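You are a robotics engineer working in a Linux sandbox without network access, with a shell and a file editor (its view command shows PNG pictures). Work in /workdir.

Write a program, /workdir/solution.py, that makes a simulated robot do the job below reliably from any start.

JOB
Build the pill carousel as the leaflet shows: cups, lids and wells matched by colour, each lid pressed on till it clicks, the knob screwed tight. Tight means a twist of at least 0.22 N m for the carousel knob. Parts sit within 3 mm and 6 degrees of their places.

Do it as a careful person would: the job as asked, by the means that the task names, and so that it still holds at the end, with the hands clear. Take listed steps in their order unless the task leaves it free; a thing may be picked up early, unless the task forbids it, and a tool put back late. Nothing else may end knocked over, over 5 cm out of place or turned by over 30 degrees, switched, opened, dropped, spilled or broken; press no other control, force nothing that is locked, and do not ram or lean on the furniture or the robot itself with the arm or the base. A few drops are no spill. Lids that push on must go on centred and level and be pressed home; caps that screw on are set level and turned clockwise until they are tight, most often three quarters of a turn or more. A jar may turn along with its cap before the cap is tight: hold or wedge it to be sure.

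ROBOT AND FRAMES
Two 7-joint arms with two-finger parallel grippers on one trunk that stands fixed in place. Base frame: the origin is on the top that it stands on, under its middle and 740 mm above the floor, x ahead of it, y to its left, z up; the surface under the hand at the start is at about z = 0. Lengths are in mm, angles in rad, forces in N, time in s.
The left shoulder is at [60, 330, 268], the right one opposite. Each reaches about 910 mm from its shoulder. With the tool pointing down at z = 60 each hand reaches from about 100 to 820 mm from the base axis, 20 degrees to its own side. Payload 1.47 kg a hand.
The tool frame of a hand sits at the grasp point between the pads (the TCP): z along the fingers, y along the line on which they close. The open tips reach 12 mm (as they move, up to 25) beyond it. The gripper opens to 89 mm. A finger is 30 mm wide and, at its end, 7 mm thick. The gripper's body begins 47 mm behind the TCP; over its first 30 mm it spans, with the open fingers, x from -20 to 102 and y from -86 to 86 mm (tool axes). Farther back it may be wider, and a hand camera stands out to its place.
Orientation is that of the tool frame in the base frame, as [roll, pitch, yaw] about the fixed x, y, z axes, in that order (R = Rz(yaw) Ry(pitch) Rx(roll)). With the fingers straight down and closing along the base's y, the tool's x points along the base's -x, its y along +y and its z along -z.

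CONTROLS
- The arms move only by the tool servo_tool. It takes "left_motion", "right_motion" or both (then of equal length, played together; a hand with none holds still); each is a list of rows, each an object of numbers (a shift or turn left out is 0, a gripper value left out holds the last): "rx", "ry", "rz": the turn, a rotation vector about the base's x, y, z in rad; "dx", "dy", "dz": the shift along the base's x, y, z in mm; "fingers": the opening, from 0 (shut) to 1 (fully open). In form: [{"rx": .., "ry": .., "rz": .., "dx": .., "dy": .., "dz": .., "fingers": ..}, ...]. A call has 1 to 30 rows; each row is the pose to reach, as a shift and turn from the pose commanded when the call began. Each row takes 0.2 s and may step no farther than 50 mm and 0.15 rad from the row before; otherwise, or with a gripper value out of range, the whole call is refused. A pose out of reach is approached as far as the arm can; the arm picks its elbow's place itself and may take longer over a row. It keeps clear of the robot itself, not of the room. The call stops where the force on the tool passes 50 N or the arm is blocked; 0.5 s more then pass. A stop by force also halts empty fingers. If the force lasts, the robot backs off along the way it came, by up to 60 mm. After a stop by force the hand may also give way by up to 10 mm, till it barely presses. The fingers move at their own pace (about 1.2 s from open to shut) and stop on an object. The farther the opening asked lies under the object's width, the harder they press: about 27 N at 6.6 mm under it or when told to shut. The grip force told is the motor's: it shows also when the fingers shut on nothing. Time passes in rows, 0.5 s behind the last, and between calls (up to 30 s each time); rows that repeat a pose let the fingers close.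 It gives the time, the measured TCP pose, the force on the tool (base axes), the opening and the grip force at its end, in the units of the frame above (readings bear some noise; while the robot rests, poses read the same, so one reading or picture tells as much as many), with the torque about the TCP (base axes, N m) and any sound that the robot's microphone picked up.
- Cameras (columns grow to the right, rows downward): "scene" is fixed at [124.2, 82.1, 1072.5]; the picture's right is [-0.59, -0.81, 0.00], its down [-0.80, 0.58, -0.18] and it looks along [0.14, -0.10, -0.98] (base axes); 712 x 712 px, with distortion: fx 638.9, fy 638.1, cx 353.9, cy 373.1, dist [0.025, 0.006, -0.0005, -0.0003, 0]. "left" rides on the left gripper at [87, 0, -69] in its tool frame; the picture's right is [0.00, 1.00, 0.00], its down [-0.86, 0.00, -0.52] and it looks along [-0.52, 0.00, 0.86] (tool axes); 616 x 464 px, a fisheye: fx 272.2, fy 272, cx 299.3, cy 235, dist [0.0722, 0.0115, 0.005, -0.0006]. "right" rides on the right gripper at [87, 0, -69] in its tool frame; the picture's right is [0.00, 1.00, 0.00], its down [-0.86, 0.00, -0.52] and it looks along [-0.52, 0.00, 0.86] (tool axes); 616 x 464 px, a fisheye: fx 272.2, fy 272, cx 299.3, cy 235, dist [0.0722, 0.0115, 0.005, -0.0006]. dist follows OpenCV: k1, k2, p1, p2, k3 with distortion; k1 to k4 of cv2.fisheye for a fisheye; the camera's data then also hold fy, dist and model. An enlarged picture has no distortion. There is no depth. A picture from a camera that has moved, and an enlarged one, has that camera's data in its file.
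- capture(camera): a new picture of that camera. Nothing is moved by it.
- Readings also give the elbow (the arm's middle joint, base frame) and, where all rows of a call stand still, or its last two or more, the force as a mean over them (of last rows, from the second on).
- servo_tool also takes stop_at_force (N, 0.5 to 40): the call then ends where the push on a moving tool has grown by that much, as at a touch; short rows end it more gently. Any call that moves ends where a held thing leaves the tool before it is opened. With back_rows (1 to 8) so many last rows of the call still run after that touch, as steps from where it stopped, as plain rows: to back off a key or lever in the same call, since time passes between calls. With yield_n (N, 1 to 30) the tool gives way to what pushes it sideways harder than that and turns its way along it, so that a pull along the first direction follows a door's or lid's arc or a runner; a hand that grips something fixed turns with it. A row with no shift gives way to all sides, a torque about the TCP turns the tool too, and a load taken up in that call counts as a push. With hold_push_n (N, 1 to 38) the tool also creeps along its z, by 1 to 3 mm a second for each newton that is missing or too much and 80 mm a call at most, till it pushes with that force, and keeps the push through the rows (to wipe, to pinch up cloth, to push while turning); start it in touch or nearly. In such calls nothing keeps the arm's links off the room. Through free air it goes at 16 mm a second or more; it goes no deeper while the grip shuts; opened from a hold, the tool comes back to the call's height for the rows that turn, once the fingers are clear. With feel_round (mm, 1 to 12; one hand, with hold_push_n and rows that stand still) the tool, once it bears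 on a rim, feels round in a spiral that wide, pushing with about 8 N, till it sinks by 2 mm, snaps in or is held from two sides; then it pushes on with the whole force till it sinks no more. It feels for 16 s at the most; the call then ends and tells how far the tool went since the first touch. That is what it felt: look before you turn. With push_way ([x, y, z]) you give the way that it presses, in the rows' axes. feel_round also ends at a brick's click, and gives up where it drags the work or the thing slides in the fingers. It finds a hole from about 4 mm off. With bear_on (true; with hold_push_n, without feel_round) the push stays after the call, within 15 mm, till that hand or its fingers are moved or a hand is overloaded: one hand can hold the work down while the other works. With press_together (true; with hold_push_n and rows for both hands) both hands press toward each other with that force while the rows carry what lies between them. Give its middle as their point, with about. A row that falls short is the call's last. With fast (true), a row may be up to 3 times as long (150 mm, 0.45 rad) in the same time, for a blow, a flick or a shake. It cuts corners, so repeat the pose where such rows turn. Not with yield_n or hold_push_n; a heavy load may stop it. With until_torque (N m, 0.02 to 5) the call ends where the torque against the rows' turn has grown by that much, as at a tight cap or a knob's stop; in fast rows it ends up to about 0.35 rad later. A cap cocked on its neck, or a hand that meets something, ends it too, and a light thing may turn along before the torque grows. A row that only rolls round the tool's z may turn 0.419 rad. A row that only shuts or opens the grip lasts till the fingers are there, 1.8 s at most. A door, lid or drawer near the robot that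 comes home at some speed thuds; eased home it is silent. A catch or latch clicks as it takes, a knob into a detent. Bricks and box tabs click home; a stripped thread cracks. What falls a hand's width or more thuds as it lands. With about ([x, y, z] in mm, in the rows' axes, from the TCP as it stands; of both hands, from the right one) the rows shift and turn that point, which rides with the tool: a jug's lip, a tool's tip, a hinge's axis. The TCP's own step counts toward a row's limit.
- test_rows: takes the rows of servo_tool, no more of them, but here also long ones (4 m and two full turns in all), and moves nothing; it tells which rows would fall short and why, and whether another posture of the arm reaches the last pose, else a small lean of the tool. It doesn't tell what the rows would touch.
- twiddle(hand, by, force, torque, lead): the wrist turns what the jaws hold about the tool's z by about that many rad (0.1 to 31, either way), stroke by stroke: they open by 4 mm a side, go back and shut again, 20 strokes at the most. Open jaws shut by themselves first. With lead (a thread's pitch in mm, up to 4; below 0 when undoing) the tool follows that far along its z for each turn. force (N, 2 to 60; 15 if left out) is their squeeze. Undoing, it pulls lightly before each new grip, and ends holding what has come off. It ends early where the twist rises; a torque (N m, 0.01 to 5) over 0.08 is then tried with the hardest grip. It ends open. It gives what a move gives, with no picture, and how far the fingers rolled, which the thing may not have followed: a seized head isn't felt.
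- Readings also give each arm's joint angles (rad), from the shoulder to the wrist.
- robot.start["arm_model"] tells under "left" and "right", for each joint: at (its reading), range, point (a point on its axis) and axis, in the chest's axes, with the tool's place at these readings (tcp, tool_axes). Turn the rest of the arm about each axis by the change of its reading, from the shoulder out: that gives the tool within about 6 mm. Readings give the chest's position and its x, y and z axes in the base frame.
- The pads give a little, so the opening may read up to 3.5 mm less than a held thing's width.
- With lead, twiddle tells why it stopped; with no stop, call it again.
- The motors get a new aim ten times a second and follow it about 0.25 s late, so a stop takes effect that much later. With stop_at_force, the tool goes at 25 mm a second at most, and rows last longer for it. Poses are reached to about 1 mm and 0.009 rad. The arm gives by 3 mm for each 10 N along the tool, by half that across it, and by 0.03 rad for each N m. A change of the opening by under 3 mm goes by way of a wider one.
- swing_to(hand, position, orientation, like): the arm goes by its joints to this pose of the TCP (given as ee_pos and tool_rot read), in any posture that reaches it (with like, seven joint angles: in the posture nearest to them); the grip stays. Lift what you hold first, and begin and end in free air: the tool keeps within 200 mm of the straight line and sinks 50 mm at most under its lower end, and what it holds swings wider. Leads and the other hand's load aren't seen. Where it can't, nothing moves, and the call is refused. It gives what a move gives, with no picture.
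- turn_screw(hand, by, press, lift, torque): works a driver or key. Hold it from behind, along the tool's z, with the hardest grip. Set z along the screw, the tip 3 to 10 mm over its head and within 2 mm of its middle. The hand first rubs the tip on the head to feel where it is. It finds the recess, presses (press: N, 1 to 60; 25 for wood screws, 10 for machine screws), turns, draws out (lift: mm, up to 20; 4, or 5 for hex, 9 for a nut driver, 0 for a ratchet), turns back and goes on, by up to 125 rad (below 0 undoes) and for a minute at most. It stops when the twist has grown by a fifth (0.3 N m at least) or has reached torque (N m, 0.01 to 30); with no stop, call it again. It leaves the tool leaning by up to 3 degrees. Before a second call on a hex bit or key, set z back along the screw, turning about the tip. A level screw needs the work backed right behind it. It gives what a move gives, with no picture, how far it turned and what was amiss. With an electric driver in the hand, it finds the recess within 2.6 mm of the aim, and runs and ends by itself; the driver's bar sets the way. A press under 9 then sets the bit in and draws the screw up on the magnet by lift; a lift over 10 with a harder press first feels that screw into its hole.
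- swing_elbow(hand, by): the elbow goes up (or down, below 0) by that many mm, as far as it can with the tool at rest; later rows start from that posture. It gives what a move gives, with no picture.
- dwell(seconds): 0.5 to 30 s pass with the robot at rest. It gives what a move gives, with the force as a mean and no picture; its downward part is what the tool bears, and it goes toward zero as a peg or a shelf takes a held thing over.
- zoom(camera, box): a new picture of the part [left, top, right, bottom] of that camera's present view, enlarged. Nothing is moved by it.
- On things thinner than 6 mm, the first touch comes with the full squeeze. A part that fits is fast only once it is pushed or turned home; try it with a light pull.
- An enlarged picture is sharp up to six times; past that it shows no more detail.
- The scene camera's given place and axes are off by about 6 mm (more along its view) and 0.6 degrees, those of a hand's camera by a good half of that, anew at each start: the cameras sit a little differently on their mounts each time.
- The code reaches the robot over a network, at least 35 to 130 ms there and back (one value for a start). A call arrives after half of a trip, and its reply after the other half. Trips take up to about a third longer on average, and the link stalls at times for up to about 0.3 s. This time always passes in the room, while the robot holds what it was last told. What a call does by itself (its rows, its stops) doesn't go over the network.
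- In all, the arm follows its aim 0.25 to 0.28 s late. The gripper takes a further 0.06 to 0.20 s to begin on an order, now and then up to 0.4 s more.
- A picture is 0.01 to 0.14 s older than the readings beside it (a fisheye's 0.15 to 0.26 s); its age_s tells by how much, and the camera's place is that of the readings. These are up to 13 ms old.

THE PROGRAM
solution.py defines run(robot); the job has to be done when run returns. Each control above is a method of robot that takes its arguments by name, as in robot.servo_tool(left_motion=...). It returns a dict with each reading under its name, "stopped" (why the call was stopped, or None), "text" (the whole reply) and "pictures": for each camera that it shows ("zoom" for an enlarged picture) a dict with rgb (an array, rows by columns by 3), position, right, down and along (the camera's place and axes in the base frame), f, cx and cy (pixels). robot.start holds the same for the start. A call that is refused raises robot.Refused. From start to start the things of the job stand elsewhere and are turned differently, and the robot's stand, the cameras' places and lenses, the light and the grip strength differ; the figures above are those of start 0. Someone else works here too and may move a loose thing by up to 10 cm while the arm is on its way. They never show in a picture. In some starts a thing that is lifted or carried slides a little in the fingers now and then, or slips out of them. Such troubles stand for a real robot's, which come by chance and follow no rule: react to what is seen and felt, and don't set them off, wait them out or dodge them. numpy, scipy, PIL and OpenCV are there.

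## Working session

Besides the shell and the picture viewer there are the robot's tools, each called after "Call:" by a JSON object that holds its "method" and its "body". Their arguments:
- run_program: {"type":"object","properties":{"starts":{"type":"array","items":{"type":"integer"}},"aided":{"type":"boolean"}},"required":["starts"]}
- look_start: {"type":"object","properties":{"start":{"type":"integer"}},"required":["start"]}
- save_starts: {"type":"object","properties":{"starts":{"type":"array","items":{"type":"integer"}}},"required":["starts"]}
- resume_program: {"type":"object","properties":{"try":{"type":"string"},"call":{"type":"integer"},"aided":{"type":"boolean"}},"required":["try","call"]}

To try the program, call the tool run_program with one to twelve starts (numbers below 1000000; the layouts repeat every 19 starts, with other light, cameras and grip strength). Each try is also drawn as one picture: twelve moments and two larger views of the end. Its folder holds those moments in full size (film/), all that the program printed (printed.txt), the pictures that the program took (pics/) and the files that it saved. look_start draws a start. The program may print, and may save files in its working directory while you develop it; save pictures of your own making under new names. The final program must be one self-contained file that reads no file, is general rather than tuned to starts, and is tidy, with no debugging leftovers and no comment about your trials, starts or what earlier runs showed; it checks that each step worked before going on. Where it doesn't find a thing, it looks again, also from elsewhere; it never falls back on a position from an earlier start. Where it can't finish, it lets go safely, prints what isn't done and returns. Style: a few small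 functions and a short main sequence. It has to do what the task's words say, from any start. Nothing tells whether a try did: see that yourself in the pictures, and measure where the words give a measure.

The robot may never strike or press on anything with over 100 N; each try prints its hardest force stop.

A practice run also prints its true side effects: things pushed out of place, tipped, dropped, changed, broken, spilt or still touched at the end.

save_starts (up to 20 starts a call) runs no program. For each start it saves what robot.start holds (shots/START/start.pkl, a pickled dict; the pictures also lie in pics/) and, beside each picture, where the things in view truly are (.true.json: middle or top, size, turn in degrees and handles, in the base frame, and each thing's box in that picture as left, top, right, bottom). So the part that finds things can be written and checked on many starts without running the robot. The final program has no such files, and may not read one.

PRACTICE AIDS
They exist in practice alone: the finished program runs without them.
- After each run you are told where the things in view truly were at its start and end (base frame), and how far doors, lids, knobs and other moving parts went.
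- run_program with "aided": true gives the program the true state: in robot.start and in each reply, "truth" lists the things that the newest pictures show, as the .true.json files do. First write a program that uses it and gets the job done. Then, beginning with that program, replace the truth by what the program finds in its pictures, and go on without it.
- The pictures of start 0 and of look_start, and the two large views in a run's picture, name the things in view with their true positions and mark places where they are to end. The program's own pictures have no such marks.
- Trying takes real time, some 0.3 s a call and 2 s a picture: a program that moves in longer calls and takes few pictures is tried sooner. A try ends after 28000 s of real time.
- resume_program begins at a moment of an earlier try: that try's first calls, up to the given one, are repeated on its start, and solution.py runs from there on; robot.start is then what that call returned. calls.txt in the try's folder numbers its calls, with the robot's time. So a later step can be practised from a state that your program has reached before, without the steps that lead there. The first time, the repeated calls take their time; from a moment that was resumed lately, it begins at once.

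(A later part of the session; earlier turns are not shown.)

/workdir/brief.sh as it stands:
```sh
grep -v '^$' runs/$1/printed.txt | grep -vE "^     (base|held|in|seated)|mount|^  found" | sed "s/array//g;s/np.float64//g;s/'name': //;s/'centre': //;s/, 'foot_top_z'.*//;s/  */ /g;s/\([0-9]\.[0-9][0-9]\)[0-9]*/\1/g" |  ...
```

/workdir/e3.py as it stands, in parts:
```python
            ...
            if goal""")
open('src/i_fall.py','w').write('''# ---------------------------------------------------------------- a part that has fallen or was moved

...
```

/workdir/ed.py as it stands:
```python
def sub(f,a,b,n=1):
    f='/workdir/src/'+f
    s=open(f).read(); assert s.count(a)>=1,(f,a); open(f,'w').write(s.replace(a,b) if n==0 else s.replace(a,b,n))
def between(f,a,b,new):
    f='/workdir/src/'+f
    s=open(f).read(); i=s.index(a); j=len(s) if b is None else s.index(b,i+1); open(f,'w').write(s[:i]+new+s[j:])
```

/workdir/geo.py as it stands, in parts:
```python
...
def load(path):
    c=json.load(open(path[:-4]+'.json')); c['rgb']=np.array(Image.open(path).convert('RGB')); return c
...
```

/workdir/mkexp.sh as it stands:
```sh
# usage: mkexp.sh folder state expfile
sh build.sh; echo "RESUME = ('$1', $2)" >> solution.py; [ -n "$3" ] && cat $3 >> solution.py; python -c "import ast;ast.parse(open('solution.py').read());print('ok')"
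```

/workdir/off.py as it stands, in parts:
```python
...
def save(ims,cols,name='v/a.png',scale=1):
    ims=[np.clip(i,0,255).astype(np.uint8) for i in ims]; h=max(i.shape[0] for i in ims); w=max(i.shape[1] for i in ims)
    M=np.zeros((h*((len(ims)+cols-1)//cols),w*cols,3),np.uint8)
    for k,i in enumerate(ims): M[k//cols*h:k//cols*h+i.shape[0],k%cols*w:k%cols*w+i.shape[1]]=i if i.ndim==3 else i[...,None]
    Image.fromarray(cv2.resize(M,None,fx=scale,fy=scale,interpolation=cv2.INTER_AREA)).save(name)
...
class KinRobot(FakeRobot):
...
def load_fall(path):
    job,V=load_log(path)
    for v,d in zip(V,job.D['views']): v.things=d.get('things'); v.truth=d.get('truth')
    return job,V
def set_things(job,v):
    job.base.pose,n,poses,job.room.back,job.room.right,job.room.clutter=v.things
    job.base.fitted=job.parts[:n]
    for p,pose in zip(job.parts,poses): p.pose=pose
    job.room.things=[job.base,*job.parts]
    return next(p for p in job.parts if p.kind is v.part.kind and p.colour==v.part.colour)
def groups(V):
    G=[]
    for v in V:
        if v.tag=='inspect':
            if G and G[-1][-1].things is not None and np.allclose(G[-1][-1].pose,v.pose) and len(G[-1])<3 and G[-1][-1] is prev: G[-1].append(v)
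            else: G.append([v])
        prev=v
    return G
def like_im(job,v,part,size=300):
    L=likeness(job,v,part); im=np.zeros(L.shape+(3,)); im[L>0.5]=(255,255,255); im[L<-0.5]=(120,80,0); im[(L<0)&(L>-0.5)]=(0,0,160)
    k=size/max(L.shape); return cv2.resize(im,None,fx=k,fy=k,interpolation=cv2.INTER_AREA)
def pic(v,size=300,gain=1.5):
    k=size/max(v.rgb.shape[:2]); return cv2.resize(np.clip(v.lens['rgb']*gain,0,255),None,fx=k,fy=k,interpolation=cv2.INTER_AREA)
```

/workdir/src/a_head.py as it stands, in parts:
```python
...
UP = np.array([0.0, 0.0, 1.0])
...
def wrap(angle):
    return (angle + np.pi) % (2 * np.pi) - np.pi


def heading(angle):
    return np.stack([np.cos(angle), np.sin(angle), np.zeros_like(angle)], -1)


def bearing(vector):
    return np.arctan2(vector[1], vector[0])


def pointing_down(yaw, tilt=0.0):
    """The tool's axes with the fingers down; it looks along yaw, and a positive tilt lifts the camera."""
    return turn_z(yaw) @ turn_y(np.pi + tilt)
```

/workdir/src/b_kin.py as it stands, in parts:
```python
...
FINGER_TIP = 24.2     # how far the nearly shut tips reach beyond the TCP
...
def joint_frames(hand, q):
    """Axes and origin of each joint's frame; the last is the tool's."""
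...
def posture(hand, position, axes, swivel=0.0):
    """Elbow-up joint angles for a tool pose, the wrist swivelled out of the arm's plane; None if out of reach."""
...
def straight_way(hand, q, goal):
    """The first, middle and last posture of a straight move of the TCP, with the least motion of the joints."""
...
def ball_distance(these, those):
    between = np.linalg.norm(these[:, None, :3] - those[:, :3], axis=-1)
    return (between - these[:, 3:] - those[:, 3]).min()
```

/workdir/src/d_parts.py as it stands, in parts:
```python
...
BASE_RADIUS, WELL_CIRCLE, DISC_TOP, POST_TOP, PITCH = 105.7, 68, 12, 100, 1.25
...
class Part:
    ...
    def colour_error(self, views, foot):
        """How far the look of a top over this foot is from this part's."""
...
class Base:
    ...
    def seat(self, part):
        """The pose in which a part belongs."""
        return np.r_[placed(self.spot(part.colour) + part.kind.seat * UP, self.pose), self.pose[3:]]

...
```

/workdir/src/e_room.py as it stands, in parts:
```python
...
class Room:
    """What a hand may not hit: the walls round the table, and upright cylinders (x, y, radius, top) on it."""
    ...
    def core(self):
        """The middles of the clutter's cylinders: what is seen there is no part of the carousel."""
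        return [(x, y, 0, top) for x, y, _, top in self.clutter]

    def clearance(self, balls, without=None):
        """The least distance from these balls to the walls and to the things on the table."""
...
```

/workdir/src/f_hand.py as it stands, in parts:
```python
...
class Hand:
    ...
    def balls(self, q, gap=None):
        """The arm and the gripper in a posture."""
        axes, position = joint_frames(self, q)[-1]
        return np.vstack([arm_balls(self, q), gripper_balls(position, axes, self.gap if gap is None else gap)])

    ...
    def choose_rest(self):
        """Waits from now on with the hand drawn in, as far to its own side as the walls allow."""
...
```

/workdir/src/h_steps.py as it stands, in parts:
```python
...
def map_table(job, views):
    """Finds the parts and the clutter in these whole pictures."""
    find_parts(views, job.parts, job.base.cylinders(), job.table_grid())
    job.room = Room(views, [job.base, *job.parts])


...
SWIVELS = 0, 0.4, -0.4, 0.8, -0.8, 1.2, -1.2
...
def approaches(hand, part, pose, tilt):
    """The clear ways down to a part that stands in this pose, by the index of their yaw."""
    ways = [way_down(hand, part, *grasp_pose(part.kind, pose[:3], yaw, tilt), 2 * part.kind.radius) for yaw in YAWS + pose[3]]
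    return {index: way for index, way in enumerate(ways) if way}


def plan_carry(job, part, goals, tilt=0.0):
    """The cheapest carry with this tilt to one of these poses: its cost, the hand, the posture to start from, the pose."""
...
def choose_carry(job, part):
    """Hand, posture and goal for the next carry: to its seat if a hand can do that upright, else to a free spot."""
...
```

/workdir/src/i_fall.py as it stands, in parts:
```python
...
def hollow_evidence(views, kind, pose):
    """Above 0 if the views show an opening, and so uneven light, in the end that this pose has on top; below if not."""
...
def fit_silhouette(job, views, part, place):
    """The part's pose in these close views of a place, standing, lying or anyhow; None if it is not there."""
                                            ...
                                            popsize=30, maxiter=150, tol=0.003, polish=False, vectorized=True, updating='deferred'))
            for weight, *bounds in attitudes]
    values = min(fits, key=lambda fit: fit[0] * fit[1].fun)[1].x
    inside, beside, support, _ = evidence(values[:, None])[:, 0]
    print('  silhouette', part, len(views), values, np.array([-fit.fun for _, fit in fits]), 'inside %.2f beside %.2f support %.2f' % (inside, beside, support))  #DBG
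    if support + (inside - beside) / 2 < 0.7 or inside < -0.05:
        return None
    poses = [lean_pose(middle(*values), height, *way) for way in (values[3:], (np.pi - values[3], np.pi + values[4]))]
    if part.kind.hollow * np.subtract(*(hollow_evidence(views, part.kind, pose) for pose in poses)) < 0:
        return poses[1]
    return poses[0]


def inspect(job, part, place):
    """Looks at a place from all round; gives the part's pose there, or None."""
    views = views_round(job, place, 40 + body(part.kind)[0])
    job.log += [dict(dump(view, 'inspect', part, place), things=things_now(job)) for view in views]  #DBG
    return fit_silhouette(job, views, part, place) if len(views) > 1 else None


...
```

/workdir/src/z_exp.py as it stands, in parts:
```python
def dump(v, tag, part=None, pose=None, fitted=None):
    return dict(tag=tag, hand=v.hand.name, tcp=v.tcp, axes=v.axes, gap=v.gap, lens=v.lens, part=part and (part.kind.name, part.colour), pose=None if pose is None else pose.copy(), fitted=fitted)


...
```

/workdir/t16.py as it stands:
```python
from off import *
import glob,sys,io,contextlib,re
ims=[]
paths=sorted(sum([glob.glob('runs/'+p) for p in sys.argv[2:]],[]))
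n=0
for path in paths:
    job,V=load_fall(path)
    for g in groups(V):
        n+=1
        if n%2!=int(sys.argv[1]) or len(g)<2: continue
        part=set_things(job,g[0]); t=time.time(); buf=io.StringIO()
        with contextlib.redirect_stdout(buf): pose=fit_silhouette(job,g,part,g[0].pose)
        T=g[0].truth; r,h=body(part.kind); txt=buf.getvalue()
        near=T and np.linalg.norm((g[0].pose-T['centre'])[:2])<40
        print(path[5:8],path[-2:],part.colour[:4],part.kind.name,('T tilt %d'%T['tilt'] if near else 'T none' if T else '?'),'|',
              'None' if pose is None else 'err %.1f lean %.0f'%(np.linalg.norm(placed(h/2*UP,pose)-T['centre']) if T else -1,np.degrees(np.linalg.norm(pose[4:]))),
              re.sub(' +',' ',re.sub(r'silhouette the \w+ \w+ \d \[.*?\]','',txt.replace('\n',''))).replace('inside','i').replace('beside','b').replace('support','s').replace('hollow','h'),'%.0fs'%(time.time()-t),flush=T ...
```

```bash
cd /workdir; export OMP_NUM_THREADS=1; cat > t27.py <<'E'
from off import *
import sys,time,os,off
if sys.argv[1]=='old': exec(''.join(open(f).read() for f in ['old/src6/b_kin.py','old/src6/h_steps.py']),off.__dict__); from off import *
for path in sorted(glob.glob('runs/029_*')+glob.glob('runs/033_*')):
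    job,V=load_fall(path); V=[v for v in V if v.tag=='survey']; c='/tmp/map_%s.pkl'%path[-2:]
    if not os.path.exists(c):
        job.room=Room(V,[]); map_table(job,V); pickle.dump(([p.pose for p in job.parts],job.room.back,job.room.right,job.room.clutter),open(c,'wb'))
    poses,job.room.back,job.room.right,job.room.clutter=pickle.load(open(c,'rb')); job.room.things=[job.base,*job.parts]
    for p,pose in zip(job.parts,poses): p.pose=pose
    job.robot=KinRobot(job.robot.start); job.robot.r.update(text='',stopped=None)
    for h in job.hands: h.choose_rest()
    t=time.time(); out=''
    for p in list(job.loose):
        plan=choose_carry(job,p)
        if plan is None: out+=f' {p.colour[:2]}{p.kind.name[0]}:NONE'
        else:
            hand,q,goal=plan; tilt=np.arcsin(joint_frames(hand,q)[-1][0][2,0]); c=plan_carry(job,p,[goal],tilt)[0]
            if not goal[2] or c>0: out+=f' {p.colour[:2]}{p.kind.name[0]}:{hand.name[0]}{c:.0f}'+('' if goal[2] else f'/{tilt:.2f}')
        p.pose=None; job.base.fitted.append(p)
    print(path[-2:],'%.0fs'%(time.time()-t),out,flush=True)
E
(python t27.py new > /tmp/new.txt 2>&1 &) ; sleep 240; python t27.py old > /tmp/old.txt 2>&1 & sleep 330; cat /tmp/new.txt /tmp/old.txt
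```

```text
   > 0.0 swing_to 
   > 0.0 swing_to 
19 75s  rec:l-19/-0.45 bll:r-18/-0.25 blk:r-11/-0.25
   > 0.0 swing_to 
   > 0.0 swing_to 
20 73s  grc:l-19/-0.45 blk:r-19/-0.45
   > 0.0 swing_to 
   > 0.0 swing_to 
21 68s  rec:l-19/-0.45 blk:r-19/-0.45
   > 0.0 swing_to 
   > 0.0 swing_to 
22 63s  bll:r-19/-0.45 whs:l-12/-0.25 blk:r-19/-0.25
   > 0.0 swing_to 
   > 0.0 swing_to 
23 70s  rec:l-19/-0.45 grc:l-19/-0.45 bll:l-13/-0.25
   > 0.0 swing_to 
   > 0.0 swing_to 
24 71s  rec:l-19/-0.25 grl:r-19/-0.25 bll:r-19/-0.45 blk:l-14/-0.25
   > 0.0 swing_to 
   > 0.0 swing_to 
25 60s  pic:l-19/-0.25
   > 0.0 swing_to 
   > 0.0 swing_to 
19 75s  rec:l-14/-0.25 blk:r-19/-0.25
   > 0.0 swing_to 
   > 0.0 swing_to 
20 86s  grc:l-16/-0.25 blk:r-11/-0.25
   > 0.0 swing_to 
   > 0.0 swing_to 
21 74s  rec:l-14/-0.25 blk:r-19/-0.45
   > 0.0 swing_to 
   > 0.0 swing_to 
22 80s  bll:r-19/-0.45 whs:r-14/-0.25 blk:r-19/-0.25
```

```bash
sleep 570; grep -v swing /tmp/new.txt; echo; grep -v swing /tmp/old.txt
```

```text
19 75s  rec:l-19/-0.45 bll:r-18/-0.25 blk:r-11/-0.25
20 73s  grc:l-19/-0.45 blk:r-19/-0.45
21 68s  rec:l-19/-0.45 blk:r-19/-0.45
22 63s  bll:r-19/-0.45 whs:l-12/-0.25 blk:r-19/-0.25
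23 70s  rec:l-19/-0.45 grc:l-19/-0.45 bll:l-13/-0.25
24 71s  rec:l-19/-0.25 grl:r-19/-0.25 bll:r-19/-0.45 blk:l-14/-0.25
25 60s  pic:l-19/-0.25
26 90s  rec:l-19/-0.45 grc:l-19/-0.25 pic:l-19/-0.45 grl:r-16/-0.60 orl:r-18/-0.25 bll:r-19/-0.45 blk:r-17/-0.60
27 68s  grl:r-19/-0.45 pul:r-18/-0.25 blk:r-19/-0.45
28 65s  grl:r-19/-0.25 orl:r-19/-0.25 bll:r-19/-0.45 blk:r-19/-0.45
29 65s  rec:l-19/-0.45 bll:l-10/-0.25 blk:r-15/0.25
30 65s  rec:l-19/-0.25 puc:l-19/-0.25
31 60s  grl:r-19/-0.25 bll:r-19/-0.45 blk:r-19/-0.45
33 60s  rec:l-19/-0.25 puc:l-19/-0.25
34 70s  rec:l-19/-0.45 grc:l-16/-0.25 bll:r-19/-0.25

19 75s  rec:l-14/-0.25 blk:r-19/-0.25
20 86s  grc:l-16/-0.25 blk:r-11/-0.25
21 74s  rec:l-14/-0.25 blk:r-19/-0.45
22 80s  bll:r-19/-0.45 whs:r-14/-0.25 blk:r-19/-0.25
23 78s  rec:l-19/-0.45 grc:l-19/-0.45 bll:l-13/-0.25
24 86s  rec:l-19/-0.25 grl:r-19/-0.25 bll:r-19/-0.45 blk:l-14/-0.25
25 68s  pic:l-19/-0.25
26 117s  rec:l-19/-0.45 grc:l-19/-0.25 pic:l-16/-0.25 grl:r-17/-0.60 orl:r-19/-0.25 rel:r-16/-0.25 bll:r-19/-0.45 blk:r-16/-0.45
27 79s  grl:r-14/-0.25 whs:l-19/-0.25 blk:r-16/-0.25
28 78s  grl:r-19/-0.25 orl:r-19/-0.25 bll:r-19/-0.45 blk:r-19/-0.45
29 79s  rec:l-14/-0.25 bll:l-9/0.25 blk:r-12/-0.25
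```

```bash
cd /workdir; export OMP_NUM_THREADS=1; sleep 200; grep -v swing /tmp/new.txt | tail -4; pkill -f t27.py; ls -d runs/03[0-3]*; (python t16.py 0 '032_*' > /tmp/a0.txt 2>&1 &); timeout 370 python t16.py 1 '032_*' > /tmp/a1.txt 2>&1; cat /tmp/a0.txt /tmp/a1.txt | sort | cut -c1-150
```

```text
34 70s  rec:l-19/-0.45 grc:l-16/-0.25 bll:r-19/-0.25
35 81s  rec:l-16/-0.45 grc:l-19/-0.45 grl:r-19/-0.45 bll:r-19/-0.45 blk:l-14/-0.25
36 51s  puc:r-19/-0.25 blk:r-19/-0.45
37 59s  bll:r-19/-0.45 blk:r-19/-0.25
runs/030_start19
runs/031_start19
runs/032_start31
runs/032_start32
runs/033_start31
runs/033_start33
runs/033_start34
runs/033_start35
runs/033_start36
runs/033_start37
032 31 gree cup T tilt 0 | err 0.4 lean 0  [2.25 2.24 0.72] i 0.40 b 0.00 s 0.93 h 0.242 h 0.000 3s
032 31 gree cup T tilt 45 | err 1.2 lean 45  [0.92 2.42 1.21] i 0.82 b 0.00 s 0.86 h 0.150 h 0.000 3s
032 31 grey cup T none | None  [-0.26 0.18 -0.16] i -0.31 b 0.00 s 0.17 4s
032 31 grey cup T none | None  [0.28 0.47 0.37] i 0.24 b 0.23 s 0.21 4s
032 31 grey cup T none | None  [0.55 0.75 0.82] i 0.93 b 0.48 s 0.20 3s
032 31 grey cup T none | None  [0.65 0.69 0.52] i 0.27 b 0.15 s 0.21 4s
032 31 grey cup T none | None  [0.78 0.78 0.86] i 0.24 b 0.15 s 0.34 3s
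032 31 grey cup T none | None  [0.84 0.83 0.43] i -0.24 b 0.00 s 0.41 4s
032 31 grey cup T none | None  [0.84 0.9 0.49] i -0.21 b 0.00 s 0.40 4s
032 31 grey cup T none | None  [0.86 0.86 0.47] i -0.21 b 0.00 s 0.40 3s
032 31 grey cup T none | None  [0.87 0.87 0.48] i -0.19 b 0.00 s 0.41 4s
032 31 grey cup T none | None  [0.94 0.94 0.5 ] i -0.22 b 0.00 s 0.45 4s
032 31 grey cup T none | None  [0.96 0.96 0.52] i -0.22 b 0.00 s 0.47 4s
032 31 grey cup T none | None  [0.96 0.96 0.55] i -0.20 b 0.00 s 0.46 4s
032 31 grey cup T none | None  [0.96 0.96 0.57] i -0.20 b 0.00 s 0.45 3s
032 31 grey cup T none | None  [0.99 0.99 0.58] i -0.18 b 0.00 s 0.45 3s
032 31 grey cup T none | None  [1.03 1.03 0.56] i -0.12 b 0.00 s 0.47 4s
032 31 grey cup T none | None  [1.05 1.05 0.56] i -0.10 b 0.00 s 0.48 4s
032 31 grey cup T none | None  [1.06 1.06 0.58] i -0.11 b 0.00 s 0.49 4s
032 31 grey cup T none | err 147.8 lean 0  [2.16 2.16 0.62] i 0.19 b 0.00 s 0.95 h 0.241 h 0.000 3s
032 31 grey cup T tilt 0 | err 0.2 lean 0  [1.95 1.95 0.52] i 0.31 b 0.00 s 0.80 h 0.241 h 0.000 3s
032 31 grey cup T tilt 0 | err 0.2 lean 0  [2.01 2.01 0.57] i 0.32 b 0.00 s 0.84 h 0.241 h 0.000 3s
032 31 grey cup T tilt 0 | err 0.2 lean 0  [2.03 2.03 0.57] i 0.32 b 0.00 s 0.86 h 0.241 h 0.000 3s
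032 31 oran cup T tilt 0 | err 0.6 lean 1  [0.7 1.59 0.91] i 0.46 b 0.00 s 0.62 h 0.211 h 0.000 3s
032 31 oran cup T tilt 0 | err 0.7 lean 0  [2.62 2.62 0.98] i 0.96 b 0.00 s 0.91 h 0.242 h 0.000 3s
032 31 red cup T tilt 0 | err 0.7 lean 0  [2.55 2.54 0.85] i 0.89 b 0.00 s 0.90 h 0.242 h 0.000 3s
032 31 red cup T tilt 90 | err 0.2 lean 90  [0.81 2.43 2.44] i 0.91 b 0.00 s 0.85 h 0.012 h -0.025 3s
032 31 yell cup T tilt 0 | err 0.1 lean 0  [2.36 2.36 0.9 ] i 0.81 b 0.00 s 0.84 h 0.243 h 0.000 3s
032 32 gree cup T tilt 0 | err 0.2 lean 0  [2.56 2.56 1.13] i 0.82 b 0.00 s 0.90 h 0.260 h 0.000 3s
032 32 gree cup T tilt 90 | err 0.2 lean 90  [0.82 2.42 2.43] i 0.91 b 0.00 s 0.83 h 0.016 h -0.016 3s
032 32 gree cup T tilt 90 | err 0.3 lean 90  [0.87 2.44 2.44] i 0.83 b 0.00 s 0.86 h -0.000 h 0.028 3s
032 32 gree cup T tilt 90 | err 0.7 lean 90  [0.69 2.42 2.42] i 0.90 b 0.00 s 0.83 h -0.006 h 0.007 3s
032 32 gree cup T tilt 90 | err 0.7 lean 90  [0.9 2.49 2.5 ] i 0.93 b 0.00 s 0.87 h -0.007 h 0.015 3s
```

```bash
cd /workdir; export OMP_NUM_THREADS=1; cat > t28.py <<'E'
from off import *
job,V=load_fall('runs/032_start31'); ims=[]
for g in groups(V):
    if g[0].part.colour=='grey' and len(g)>1:
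        part=set_things(job,g[0]); T=g[0].truth
        if T and 120<np.linalg.norm((g[0].pose-T['centre'])[:2])<185:
            pose=fit_silhouette(job,g,part,g[0].pose); print(g[0].pose,pose,T['centre'])
            if pose is not None:
                ims+=[pic(v) for v in g]+[like_im(job,v,part) for v in g]
                print(min(np.hypot(x-pose[0],y-pose[1]) for x,y,_,_ in job.room.core()), [(str(p),p.pose[:2]) for p in job.parts if p.pose is not None and np.linalg.norm(p.pose[:2]-pose[:2])<60], part.colour_error(g,pose[:3]))
save(ims,6)
E
python t28.py
```

```text
  silhouette the grey cup 3 [326.41 161.26   0.     0.     0.  ] [2.16 2.16 0.62] inside 0.19 beside 0.00 support 0.95
     hollow 0.241
     hollow 0.000
[338. 156.  12.] [326.41 161.26   0.     0.     0.     0.  ] [305.0, 15.0, 21.0]
98.89570257572267 [('the blue cup', array([326., 160.]))] 2.692148110652453
```

```bash
cd /workdir; cat > e4.py <<'E'
from ed import *
between('i_fall.py',"    if part.kind.hollow * np.subtract","def inspect",'''    pose = poses[int(part.kind.hollow * np.subtract(*(hollow_evidence(views, part.kind, pose) for pose in poses)) < 0)]
    return pose if pose[4:].any() or part.colour_error(views, pose[:3]) < 1 else None


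''')
sub('i_fall.py',"    return fit_silhouette(job, views, part, place) if len(views) > 1 else None","""    pose = fit_silhouette(job, views, part, place) if len(views) > 1 else None
    return None if pose is None or any(np.hypot(x - pose[0], y - pose[1]) < 10 for x, y, *_ in job.room.core()) else pose""")
E
python e4.py; for s in 20 22 24 27; do grep -E "state (16|17|18)" runs/029_start$s/printed.txt | tr '\n' ' '; tail -1 runs/029_start$s/printed.txt; done; cat > /tmp/x.py <<'E'
SEED, COUNT, GIVE_UP = 1, 3, 8
MODES = lambda k, rng: {16: 'side', 17: 'real', 18: 'side'}[k]
E
cat exp_drop.py /tmp/x.py > /tmp/y.py; sh mkexp.sh 029_start20 16 /tmp/y.py
```

```text
-- call 337 state 16 -- call 357 state 17 -- call 380 state 18 END 952.7 1524.4484493732452 19
-- call 339 state 16 -- call 370 state 17 -- call 394 state 18 END 963.0 1564.9486830234528 19
-- call 427 state 16 -- call 447 state 17 -- call 469 state 18 END 1087.7 1714.25772690773 19
END 460.4 810.3952090740204 2
ok
```

Call:
{"method": "resume_program", "body": {"try": "029_start20", "call": 337, "aided": true}}

```text
start 20: the program ran to its end; ended at 1303 s after 230 calls; force stops 0; side effects: none; picture: runs/037_start20/film.png
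truly, at the start (base frame, mm): carousel base middle [336.0, 14.0, 50.0], turned -91.0 degrees; red pill cup middle [314.0, 416.0, 21.0], turned 5.0 degrees; orange pill cup middle [453.0, 194.0, 21.0], turned -136.0 degrees; yellow pill cup middle [374.0, 183.0, 21.0], turned 102.0 degrees; green pill cup middle [433.0, 282.0, 21.0], turned -89.0 degrees; blue pill cup middle [287.0, 282.0, 21.0], turned 142.0 degrees; purple pill cup middle [165.0, 107.0, 21.0], turned -95.0 degrees; pink pill cup middle [354.0, 321.0, 21.0], turned 122.0 degrees; grey pill cup middle [196.0, 269.0, 21.0], turned -165.0 degrees; spacer sleeve middle [397.0, 402.0, 26.0], turned -17.0 degrees; carousel cover middle [622.0, 268.0, 13.0], turned 35.0 degrees; red cup lid middle [325.0, -151.0, 7.0], turned -101.0 degrees; orange cup lid middle [368.0, -362.0, 7.0], turned 45.0 degrees; yellow cup lid middle [473.0, -212.0, 7.0], turned -145.0 degrees; green cup lid middle [155.0, -43.0, 7.0], turned 98.0 degrees; blue cup lid middle [210.0, -296.0, 7.0], turned -84.0 degrees
truly, at the end (base frame, mm): carousel base middle [336.0, 14.0, 50.0], turned -91.0 degrees; red pill cup middle [269.0, 15.0, 35.0], turned -107.0 degrees; orange pill cup middle [289.0, 63.0, 35.0], turned -90.0 degrees; yellow pill cup middle [337.0, 81.0, 35.0], turned 112.0 degrees; green pill cup middle [385.0, 62.0, 35.0], turned -99.0 degrees; blue pill cup middle [405.0, 13.0, 35.0], turned 91.0 degrees; purple pill cup middle [384.0, -35.0, 35.0], turned -15.0 degrees; pink pill cup middle [335.0, -54.0, 35.0], turned 110.0 degrees; grey pill cup middle [288.0, -33.0, 35.0], turned 157.0 degrees; spacer sleeve middle [336.0, 14.0, 40.0], turned -56.0 degrees; carousel cover middle [336.0, 14.0,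 78.0], turned 157.0 degrees; red cup lid middle [269.0, 15.0, 53.0], turned -55.0 degrees; orange cup lid middle [289.0, 63.0, 53.0], turned 104.0 degrees; yellow cup lid middle [337.0, 81.0, 53.0], turned 2.0 degrees; green cup lid middle [385.0, 62.0, 53.0], turned 137.0 degrees; blue cup lid middle [405.0, 13.0, 53.0], turned -66.0 degrees






































































































































































































































































































































































































































































































































































































































































































































































































































































































































































































































































































































































































































































































































































































































































































































































































































































































































































































































































































































































































































































































































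




























































































































































































































































































































































































































END 1303.2 1251.3854053020477 19
```

```bash
cd /workdir; sh brief.sh 037_start20 170
```

```text
-- call 337 state 16
600 take the white sleeve left [396.61 401.28 0. 0. 0. 0. ] (0.83, 0.41) tilt -0.00 gap 23.1 grip Grip(foot=([ 0.32, 0. , 53.3 ]), yaw=(-2.09), tilt=(-1.11e-16), width=24
DROP the white sleeve side [180. -36. 140.38] tilt 1.35
DROPPED the white sleeve is not in the fingers
 places [(0.48, ([90., 36., 12.])), (0.47, ([214., -12., 12.])), (0.41, ([222., -12., 40.])), (0.33, ([222., -12., 70.]))]
 silhouette the white sleeve 3 [60.42 9.17 50.66 0.28 1.33] [0.32 0.69 0.2 ] inside 0.20 beside 0.12 support 0.26
 TRUTH inspect {'spacer sleeve', [229.0, 75.0, 12.0], 'yaw': -23.0, 'tilt': 90
 silhouette the white sleeve 3 [245.85 -7.89 0. 1.57 1.9 ] [0.16 0.69 0.76] inside -0.04 beside 0.00 support 0.35
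 TRUTH inspect {'spacer sleeve', [229.0, 75.0, 12.0], 'yaw': -23.0, 'tilt': 90
 places [(0.36, ([90., 36., 12.])), (0.33, ([226., 68., 12.])), (0.33, ([234., 68., 40.])), (0.32, ([218., -16., 12.]))]
 silhouette the white sleeve 3 [228.67 74.27 0. 1.57 1.16] [0.46 2.4 2.39] inside 0.78 beside 0.01 support 0.89
 hollow 0.02
 hollow 0.02
 TRUTH inspect {'spacer sleeve', [229.0, 75.0, 12.0], 'yaw': -23.0, 'tilt': 90
 FOUND middle [228.67 74.27 12. ] lean 90 toward 66
 turn the white sleeve right [218.23 50.46 12. 1.16 -1.44 0.63] Grip(foot=([ 0., 0., 27.]), yaw=(1.57), tilt=(-1.11e-16), width=52) shift [180. 14.]
736 take the white sleeve right [218.23 50.46 12. 1.16 -1.44 0.63] (0.83, 0.41) tilt -0.00 gap 51.9 grip Grip(foot=([-0.03, 0. , 27.9 ]), yaw=(1.57), tilt=(-1.11e-16), wi
 silhouette the white sleeve 3 [181.88 14.91 0. 1.57 1.74] [0.3 2.25 2.3 ] inside 0.81 beside 0.00 support 0.84
 hollow 0.02
 hollow 0.00
 TRUTH inspect {'spacer sleeve', [182.0, 15.0, 12.0], 'yaw': -170.0, 'tilt': 90
 FOUND middle [181.88 14.91 12. ] lean 90 toward 100
 turn the white sleeve right [186.18 -10.73 12. 1.74 -1.55 -0.26] Grip(foot=([-22.82, 0. , 33.47]), yaw=0.0, tilt=(1.07), width=24) [180. 39.]
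781 take the white sleeve right [186.18 -10.73 12. 1.74 -1.55 -0.26] (0.83, 0.41) tilt -0.50 gap 23.2 grip Grip(foot=([-23.71, 0. , 34.04]), yaw=0.0, tilt=(1.07), width=2
 refused right 1 [ 0.35 0.24 1.07 2.03 -0.34 1.5 -0.16] [ 0.7 1. 0.92 1.21 -0.35 2.27 -2.67] [186.33 56.39 175. ] the white sleeve
 silhouette the white sleeve 3 [179.74 39.64 0. 0. 0. ] [1.92 1.92 0.3 ] inside 0.42 beside 0.00 support 0.89
 hollow 0.23
 hollow 0.00
 TRUTH inspect {'spacer sleeve', [180.0, 40.0, 26.0], 'yaw': -37.0, 'tilt': 0
 FOUND middle [179.74 39.64 26. ] lean 0 toward 0
833 take the white sleeve right [179.75 39.99 0. 0. 0. 0. ] (0.8, 0.66) tilt 0.00 gap 23.1 grip Grip(foot=([ 0.19, 0. , 54.1 ]), yaw=(1.91), tilt=(1.55e-16), width=24)
 > 850.1 servo_tool the right tool went since the first touch: [-0.9, -1.3, -72.1]
 felt [-0.7 -1.17 3.6 ] [ 0.5 -0.6 -0.1]
-- call 454 state 17
880 take the white cover left [621.73 267.69 0. 1. 0. 0. ] (1.0, 0.05) tilt -0.00 gap 31.8 grip Grip(foot=([ 0.36, -0. , 31.3 ]), yaw=(-0.17), tilt=(-1.04e-16), width=32)
DROP the white cover real [355. 264. 140.] tilt 0.20
 > 919.9 servo_tool heard: thud
DROPPED the white cover is not in the fingers
 places [(0.28, ([514., 96., 70.])), (0.26, ([342., 292., 12.])), (0.21, ([514., 76., 40.])), (0.16, ([602., 128., 12.]))]
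 silhouette the white cover 3 [574.62 39.74 12.35 0.7 3.03] [0.32 0.65] inside 0.53 beside 0.36 support 0.19
 TRUTH inspect {'carousel cover', [357.0, 269.0, 13.0], 'yaw': -174.0, 'tilt': 0
 silhouette the white cover 3 [357.17 269.67 0. 0. 0. ] [1.89 1.89] inside 0.30 beside 0.00 support 0.79
 hollow 0.24
 hollow 0.00
 TRUTH inspect {'carousel cover', [357.0, 269.0, 13.0], 'yaw': -174.0, 'tilt': 0
 FOUND middle [357.17 269.67 2.25] lean 0 toward 0
975 take the white cover left [357.39 269.02 0. -2.64 0. 0. ] (0.71, 0.5) tilt 0.00 gap 31.0 grip Grip(foot=([ 0.26, 0. , 31.3 ]), yaw=(-5.58), tilt=(-1.40e-16), width=32
-- call 513 state 18
1015 take the black knob left [ 137.55 -169.17 0. 0. 0. 0. ] (0.81, 0.29) tilt -0.25 gap 33.8 grip Grip(foot=([ 6.79, 0. , 32.43]), yaw=(3.14), tilt=(-0.25), width=33.4)
DROP the black knob side [455. 139. 141.25] tilt 1.35
 > 1054.9 servo_tool heard: thud
DROPPED the black knob is not in the fingers
 places [(0.48, ([498., 288., 12.])), (0.45, ([230., 160., 12.])), (0.28, ([806., 64., 12.])), (0.19, ([498., 456., 12.]))]
 silhouette the black knob 3 [496.69 286.87 0. 0. 0. ] [2.24 2.24 1.28] inside 0.83 beside 0.00 support 0.83
 hollow -0.16
 hollow 0.00
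 FOUND middle [496.69 286.87 10.5 ] lean 0 toward 0
1093 take the black knob left [497.37 286.75 0. 0. 0. 0. ] (0.77, 0.52) tilt -0.00 gap 33.7 grip Grip(foot=([ 0.05, -0. , 30.6 ]), yaw=(-2.96), tilt=(-1.09e-15), width=33
 holding 1 -0.65 [ 0.66 -1.59 1.86] [-3.8 -1.2 16.1]
 > 1181.3 twiddle fingers rolled: 18.32
 > 1181.3 twiddle strokes: 7
 > 1245.8 twiddle fingers rolled: 15.70
 > 1245.8 twiddle strokes: 6
 > 1281.2 twiddle fingers rolled: 4.04
 > 1281.2 twiddle strokes: 4
 > 1281.2 twiddle stopped: the twist at the wrist rose to the torque asked for
 rolled 38.08 True True [336.1 13.8 124.3]
 > 1293.8 twiddle fingers rolled: 0.0
 > 1293.8 twiddle strokes: 2
 > 1293.8 twiddle stopped: the twist at the wrist rose to the torque asked for
END 1303.2 1251.38 19
```

```bash
cd /workdir; export OMP_NUM_THREADS=1; grep -h holding runs/029_*/printed.txt | cut -c1-60; cat > t29.py <<'E'
from off import *
import sys,time,os,off,io,contextlib
def plans(job,hand,new):
    out=[]
    for index, swivel, tilt in product(range(8), SWIVELS, (-0.65, -0.55, -0.8)):
        outward = heading(job.base.pose[3] + (index + 0.5) * np.pi / 4)
        axes = pointing_down(bearing(-outward), tilt)
        touch = job.base.pose[:3] + 100 * outward + DISC_TOP * UP - axes @ (15, 0, FINGER_TIP)
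        low, high = (posture(hand, touch - back * axes[:, 2], axes, swivel) for back in (0, 140))
        if high is None: continue
        way=straight_way(hand,high,touch) if new else [] if low is None else (low,(low+high)/2,high)
        if len(way) and min(hand.clearance(q, 0, job.base) for q in way)>4: out.append(index)
    return len(out),sorted(set(out))
for path in sorted(glob.glob('runs/029_*')+glob.glob('runs/033_*'))[int(sys.argv[1])::2]:
    job,V=load_fall(path); c='/tmp/map_%s.pkl'%path[-2:]
    poses,job.room.back,job.room.right,job.room.clutter=pickle.load(open(c,'rb')); job.room.things=[job.base,*job.parts]
    job.robot=KinRobot(job.robot.start); job.robot.r.update(text='',stopped=None)
    with contextlib.redirect_stdout(io.StringIO()):
        for h in job.hands: h.choose_rest()
    job.base.fitted=job.parts[:18]; knob=job.parts[18]; out=''
    for h in job.hands:
        rest=h.rest; ways=sorted(approaches(h,knob,job.base.seat(knob),0).values(),key=lambda w:w[0])
        for cost,q in ways[:1]+ways[6:7]:
            pos=joint_frames(h,q)[-1][1]; h.rest=straight_way(h,q,np.r_[pos[:2],128])[-1]; job.reply[h.name+'_finger_gap']=34
            out+=f' {h.name[0]} q7={q[6]:.1f} {plans(job,h.other,0)} {plans(job,h.other,1)};'
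        h.rest=rest
    print(path[-2:],out,flush=True)
E
python t29.py 0 > /tmp/a0.txt 2>&1 & python t29.py 1 > /tmp/a1.txt 2>&1; wait; sort /tmp/a0.txt /tmp/a1.txt
```

```text
  holding 15 -0.6469999999999999 [3.82 3.94 0.36] [ 0.2  6.9
  holding 13 -0.654 [0.47 2.46 1.96] [-3.8  3.1 15.7]
  holding 17 -0.6509999999999999 [0.95 1.89 2.06] [-2.7  1. 
  holding 21 -0.653 [1.73 2.78 2.16] [-3.2  2.9 13.6]
  holding 7 -0.6549999999999998 [ 0.32 -2.29  2.06] [-4.  -2
  holding 19 -0.6469999999999999 [1.05 2.17 2.16] [-3.2  3.2
  holding 6 -0.653 [ 1.58 -2.82  1.86] [-5.6 -3.5 13.5]
  holding 11 -0.6549999999999998 [0.86 3.24 1.96] [-2.7  3.1
  holding 25 -0.6470000000000002 [1.07 1.84 1.96] [-4.1  4.9
  holding 25 -0.6509999999999999 [2.74 0.8  2.26] [-1.3  3.6
19  r q7=0.1 (12, [5, 6]) (1, [5]); r q7=0.6 (12, [5, 6]) (1, [5]); l q7=0.0 (5, [2]) (0, []); l q7=0.6 (5, [2]) (0, []);
20  r q7=0.0 (9, [5]) (0, []); r q7=0.6 (9, [5]) (0, []); l q7=-0.0 (3, [2]) (1, [2]); l q7=-0.6 (3, [2]) (1, [2]);
21  r q7=0.1 (10, [0, 5, 7]) (2, [5, 7]); r q7=0.6 (10, [0, 5, 7]) (2, [5, 7]); l q7=-0.0 (3, [2]) (1, [2]); l q7=-0.5 (3, [2]) (1, [2]);
22  r q7=0.0 (16, [4, 5, 6]) (5, [4, 5]); r q7=0.5 (16, [4, 5, 6]) (5, [4, 5]); l q7=0.1 (5, [1, 2]) (1, [2]); l q7=0.6 (5, [1, 2]) (1, [2]);
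23  r q7=-0.0 (11, [5, 6]) (2, [5]); r q7=-0.5 (11, [5, 6]) (2, [5]); l q7=0.0 (5, [0, 2]) (3, [0, 2]); l q7=0.6 (5, [0, 2]) (3, [0, 2]);
24  r q7=0.0 (16, [4, 5, 6]) (5, [4, 5]); r q7=0.5 (16, [4, 5, 6]) (5, [4, 5]); l q7=-0.1 (4, [2]) (0, []); l q7=-0.6 (4, [2]) (0, []);
25  r q7=-0.0 (14, [4, 5, 6]) (5, [4, 5]); r q7=-0.5 (14, [4, 5, 6]) (5, [4, 5]); l q7=0.0 (4, [0, 2]) (2, [0, 2]); l q7=0.6 (4, [0, 2]) (2, [0, 2]);
26  r q7=-0.0 (8, [5]) (2, [5]); r q7=-0.5 (8, [5]) (2, [5]); l q7=0.0 (3, [2]) (2, [2]); l q7=0.5 (3, [2]) (2, [2]);
27  r q7=0.1 (17, [4, 5, 6]) (4, [4, 5]); r q7=0.6 (17, [4, 5, 6]) (5, [4, 5]); l q7=-0.1 (12, [1, 2, 4]) (6, [1, 2, 4]); l q7=-0.6 (11, [1, 2, 4]) (6, [1, 2, 4]);
28  r q7=0.0 (19, [4, 5, 6]) (4, [4, 5]); r q7=0.5 (19, [4, 5, 6]) (4, [4, 5]); l q7=-0.0 (11, [2, 3, 4]) (4, [2, 3, 4]); l q7=-0.5 (11, [2, 3, 4]) (4, [2, 3, 4]);
29  r q7=0.1 (16, [3, 4, 5]) (9, [3, 4, 5]); r q7=0.6 (16, [3, 4, 5]) (8, [3, 4, 5]); l q7=0.1 (12, [2, 3, 4]) (9, [2, 3, 4]); l q7=0.6 (12, [2, 3, 4]) (9, [2, 3, 4]);
30  r q7=0.1 (14, [4, 5, 6]) (6, [4, 5]); r q7=0.6 (13, [4, 5]) (5, [4, 5]); l q7=0.1 (7, [0, 2, 3]) (4, [0, 3]); l q7=0.6 (7, [0, 2, 3]) (4, [0, 3]);
31  r q7=0.0 (21, [4, 5, 6]) (6, [4, 5]); r q7=0.6 (21, [4, 5, 6]) (6, [4, 5]); l q7=0.0 (14, [2, 3, 4]) (8, [3, 4]); l q7=0.5 (14, [2, 3, 4]) (9, [2, 3, 4]);
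33  r q7=0.1 (15, [4, 5]) (8, [4, 5]); r q7=0.6 (15, [4, 5]) (9, [4, 5]); l q7=0.0 (1, [4]) (3, [2, 4]); l q7=0.5 (1, [4]) (3, [2, 4]);
34  r q7=0.0 (15, [4, 5]) (7, [4, 5]); r q7=0.6 (15, [4, 5]) (6, [4, 5]); l q7=-0.1 (2, [2]) (0, []); l q7=-0.6 (2, [2]) (0, []);
35  r q7=0.0 (8, [5]) (2, [5]); r q7=0.6 (8, [5]) (2, [5]); l q7=-0.1 (4, [2]) (2, [2]); l q7=-0.6 (4, [2]) (2, [2]);
36  r q7=0.0 (15, [5, 6]) (3, [5]); r q7=0.6 (15, [5, 6]) (3, [5]); l q7=-0.0 (14, [1, 2, 4]) (8, [1, 2, 4]); l q7=-0.6 (14, [1, 2, 4]) (8, [1, 2, 4]);
37  r q7=0.0 (13, [4, 5, 6]) (5, [4, 5]); r q7=0.6 (13, [4, 5, 6]) (5, [4, 5]); l q7=-0.0 (4, [2]) (0, []); l q7=-0.6 (4, [2]) (0, []);
```

```bash
cd /workdir; export OMP_NUM_THREADS=1; cat > t30.py <<'E'
from off import *
for path in sorted(glob.glob('runs/029_*')+glob.glob('runs/037_*')):
    job,V=load_fall(path) if '029' in path else (job20,None); H={h.name:h for h in job.hands}
    if path.endswith('029_start20'): job20=job
    M=pickle.load(open(path+'/views.pkl','rb'))['moves']
    k=[i for i,m in enumerate(M) if m[5].get('bear_on')]
    if not k: continue
    k=k[0]; h=H[M[k][0]]; first=M[k-3]; o=[m for m in M[:k] if m[0]!=h.name][-1]
    job.reply[h.other.name+'_finger_gap']=34; h.other.rest=o[9]
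    poses,job.room.back,job.room.right,job.room.clutter=pickle.load(open('/tmp/map_%s.pkl'%path[-2:],'rb')); job.room.things=[job.base]; job.base.fitted=job.parts[:18]
    high=first[7]; way=straight_way(h,high,M[k][8]); low=posture(h,M[k][8],joint_frames(h,high)[-1][0],wrap(h.side*high[6]+bearing(joint_frames(h,high)[-1][0].T@heading(bearing(joint_frames(h,high)[-1][1]-h.shoulder)))))
    def d(q):
        if q is None: return None
        b=h.balls(q,0); return np.array([ball_distance(b[:33],h.other.balls(h.other.rest)),ball_distance(b[33:],h.other.balls(h.other.rest)),job.room.clearance(b[6:],job.base),ball_distance(b[27:],b[:12]),ball_distance(b[18:27],b[:9])]).round()
    print(path[-2:],h.name,'high',high,'\n   real',M[k][9],d(M[k][9]),'\n   pred',way and way[-1],way and d(way[-1]),'\n   same',low,d(low))
E
python t30.py
```

```text
19 left high [ 1.97 -0.76 -1.59  2.33 -0.15  0.84  1.63] 
   real [ 2.42 -0.83 -1.98  2.4  -0.23  0.44  1.68] [ 63.  37.  69. 239. 161.] 
   pred [] [] 
   same [-0.75  0.89  1.18  2.38 -0.37  0.47  1.77] [ 64.  37.  93. 165. 105.]
20 left high [ 1.65 -0.77 -1.5   2.4  -0.16  0.96  1.49] 
   real [ 2.09 -0.78 -1.88  2.54 -0.21  0.52  1.51] [ 56.  31.  66. 199. 160.] 
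   pred [] [] 
   same [ 2.04 -0.88 -1.87  2.53 -0.41  0.55  1.66] [ 56.  31.  62. 197. 161.]
21 left high [ 1.84 -0.76 -1.59  2.31 -0.15  0.91  1.56] 
   real [ 2.26 -0.82 -1.95  2.41 -0.23  0.5   1.6 ] [ 51.  24.  65. 234. 162.] 
   pred [] [] 
   same [-0.92  0.89  1.21  2.41 -0.37  0.53  1.71] [ 51.  24.  85. 158. 100.]
22 left high [ 1.89 -0.76 -1.56  2.37 -0.15  0.8   1.65] 
   real [ 2.38 -0.81 -1.97  2.43 -0.21  0.4   1.69] [ 62.  36.  67. 230. 161.] 
   pred [] [] 
   same [-0.8   0.88  1.19  2.42 -0.36  0.42  1.8 ] [ 62.  36.  66. 155.  99.]
23 right high [ 1.16  0.15 -1.01  2.24  0.83  1.18  0.85] 
   real [ 1.14  0.44 -0.78  2.28  1.24  1.04  0.65] [ 60.  35.  74. 260. 181.] 
   pred [ 1.19  0.45 -0.82  2.28  1.25  1.05  0.66] [ 59.  34.  76. 260. 182.] 
   same [-0.38  0.43  0.8   2.35  0.66  0.58  1.  ] [ 59.  34.  57. 196. 124.]
24 left high [ 1.92 -0.76 -1.54  2.4  -0.16  0.77  1.69] 
   real [ 2.44 -0.79 -1.97  2.45 -0.19  0.36  1.71] [ 45.  19. 105. 225. 160.] 
   pred [] [] 
   same [-0.74  0.86  1.19  2.44 -0.37  0.38  1.84] [ 45.  19. 103. 151.  96.]
25 right high [ 1.22  0.14 -1.08  2.26  0.83  1.17  0.85] 
   real [ 1.19  0.44 -0.83  2.3   1.25  1.06  0.64] [ 61.  35.  63. 255. 181.] 
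   pred [ 1.23  0.45 -0.87  2.3   1.26  1.06  0.65] [ 59.  35.  63. 254. 181.] 
   same [-0.42  0.42  0.83  2.37  0.65  0.58  1.  ] [ 60.  35.  52. 189. 120.]
26 left high [ 1.4  -0.87 -1.23  2.72 -0.21  0.85  1.66] 
   real [ 2.05 -0.7  -1.74  2.81 -0.14  0.27  1.59] [ 47.  21.  97. 122. 120.] 
   pred [] [] 
   same [ 2.02 -0.81 -1.8   2.79 -0.51  0.31  1.86] [ 47.  20.  87. 119. 124.]
28 left high [-0.79  0.74  1.42  2.22 -0.14  0.7   1.8 ] 
   real [-0.33  0.87  1.06  2.2  -0.23  0.37  1.86] [ 72.  47. 102. 215. 134.] 
   pred [] [] 
   same [-0.35  0.9   1.07  2.2  -0.31  0.37  1.92] [ 72.  46. 100. 213. 134.]
29 left high [-0.49  0.76  1.16  1.8  -0.13  1.33  1.14] 
   real [-0.39  0.84  1.05  2.07 -0.18  0.97  1.18] [ 53.  27.  60. 243. 145.] 
   pred [-0.4   0.85  1.07  2.07 -0.2   0.97  1.19] [ 52.  26.  61. 241. 144.] 
   same [-0.45  0.94  1.13  2.07 -0.32  0.99  1.28] [ 52.  26.  61. 238. 142.]
20 right high [-0.7  -0.09  0.83  2.41  0.78  1.14  0.84] 
   real [-0.48  0.31  0.89  2.51  0.82  0.59  0.86] [ 52.  27.  58. 152.  98.] 
   pred [-0.49  0.31  0.9   2.51  0.8   0.59  0.88] [ 52.  26.  58. 151.  97.] 
   same [-0.71  0.42  1.11  2.53  0.61  0.5   1.01] [ 52.  27.  23. 135.  84.]
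```

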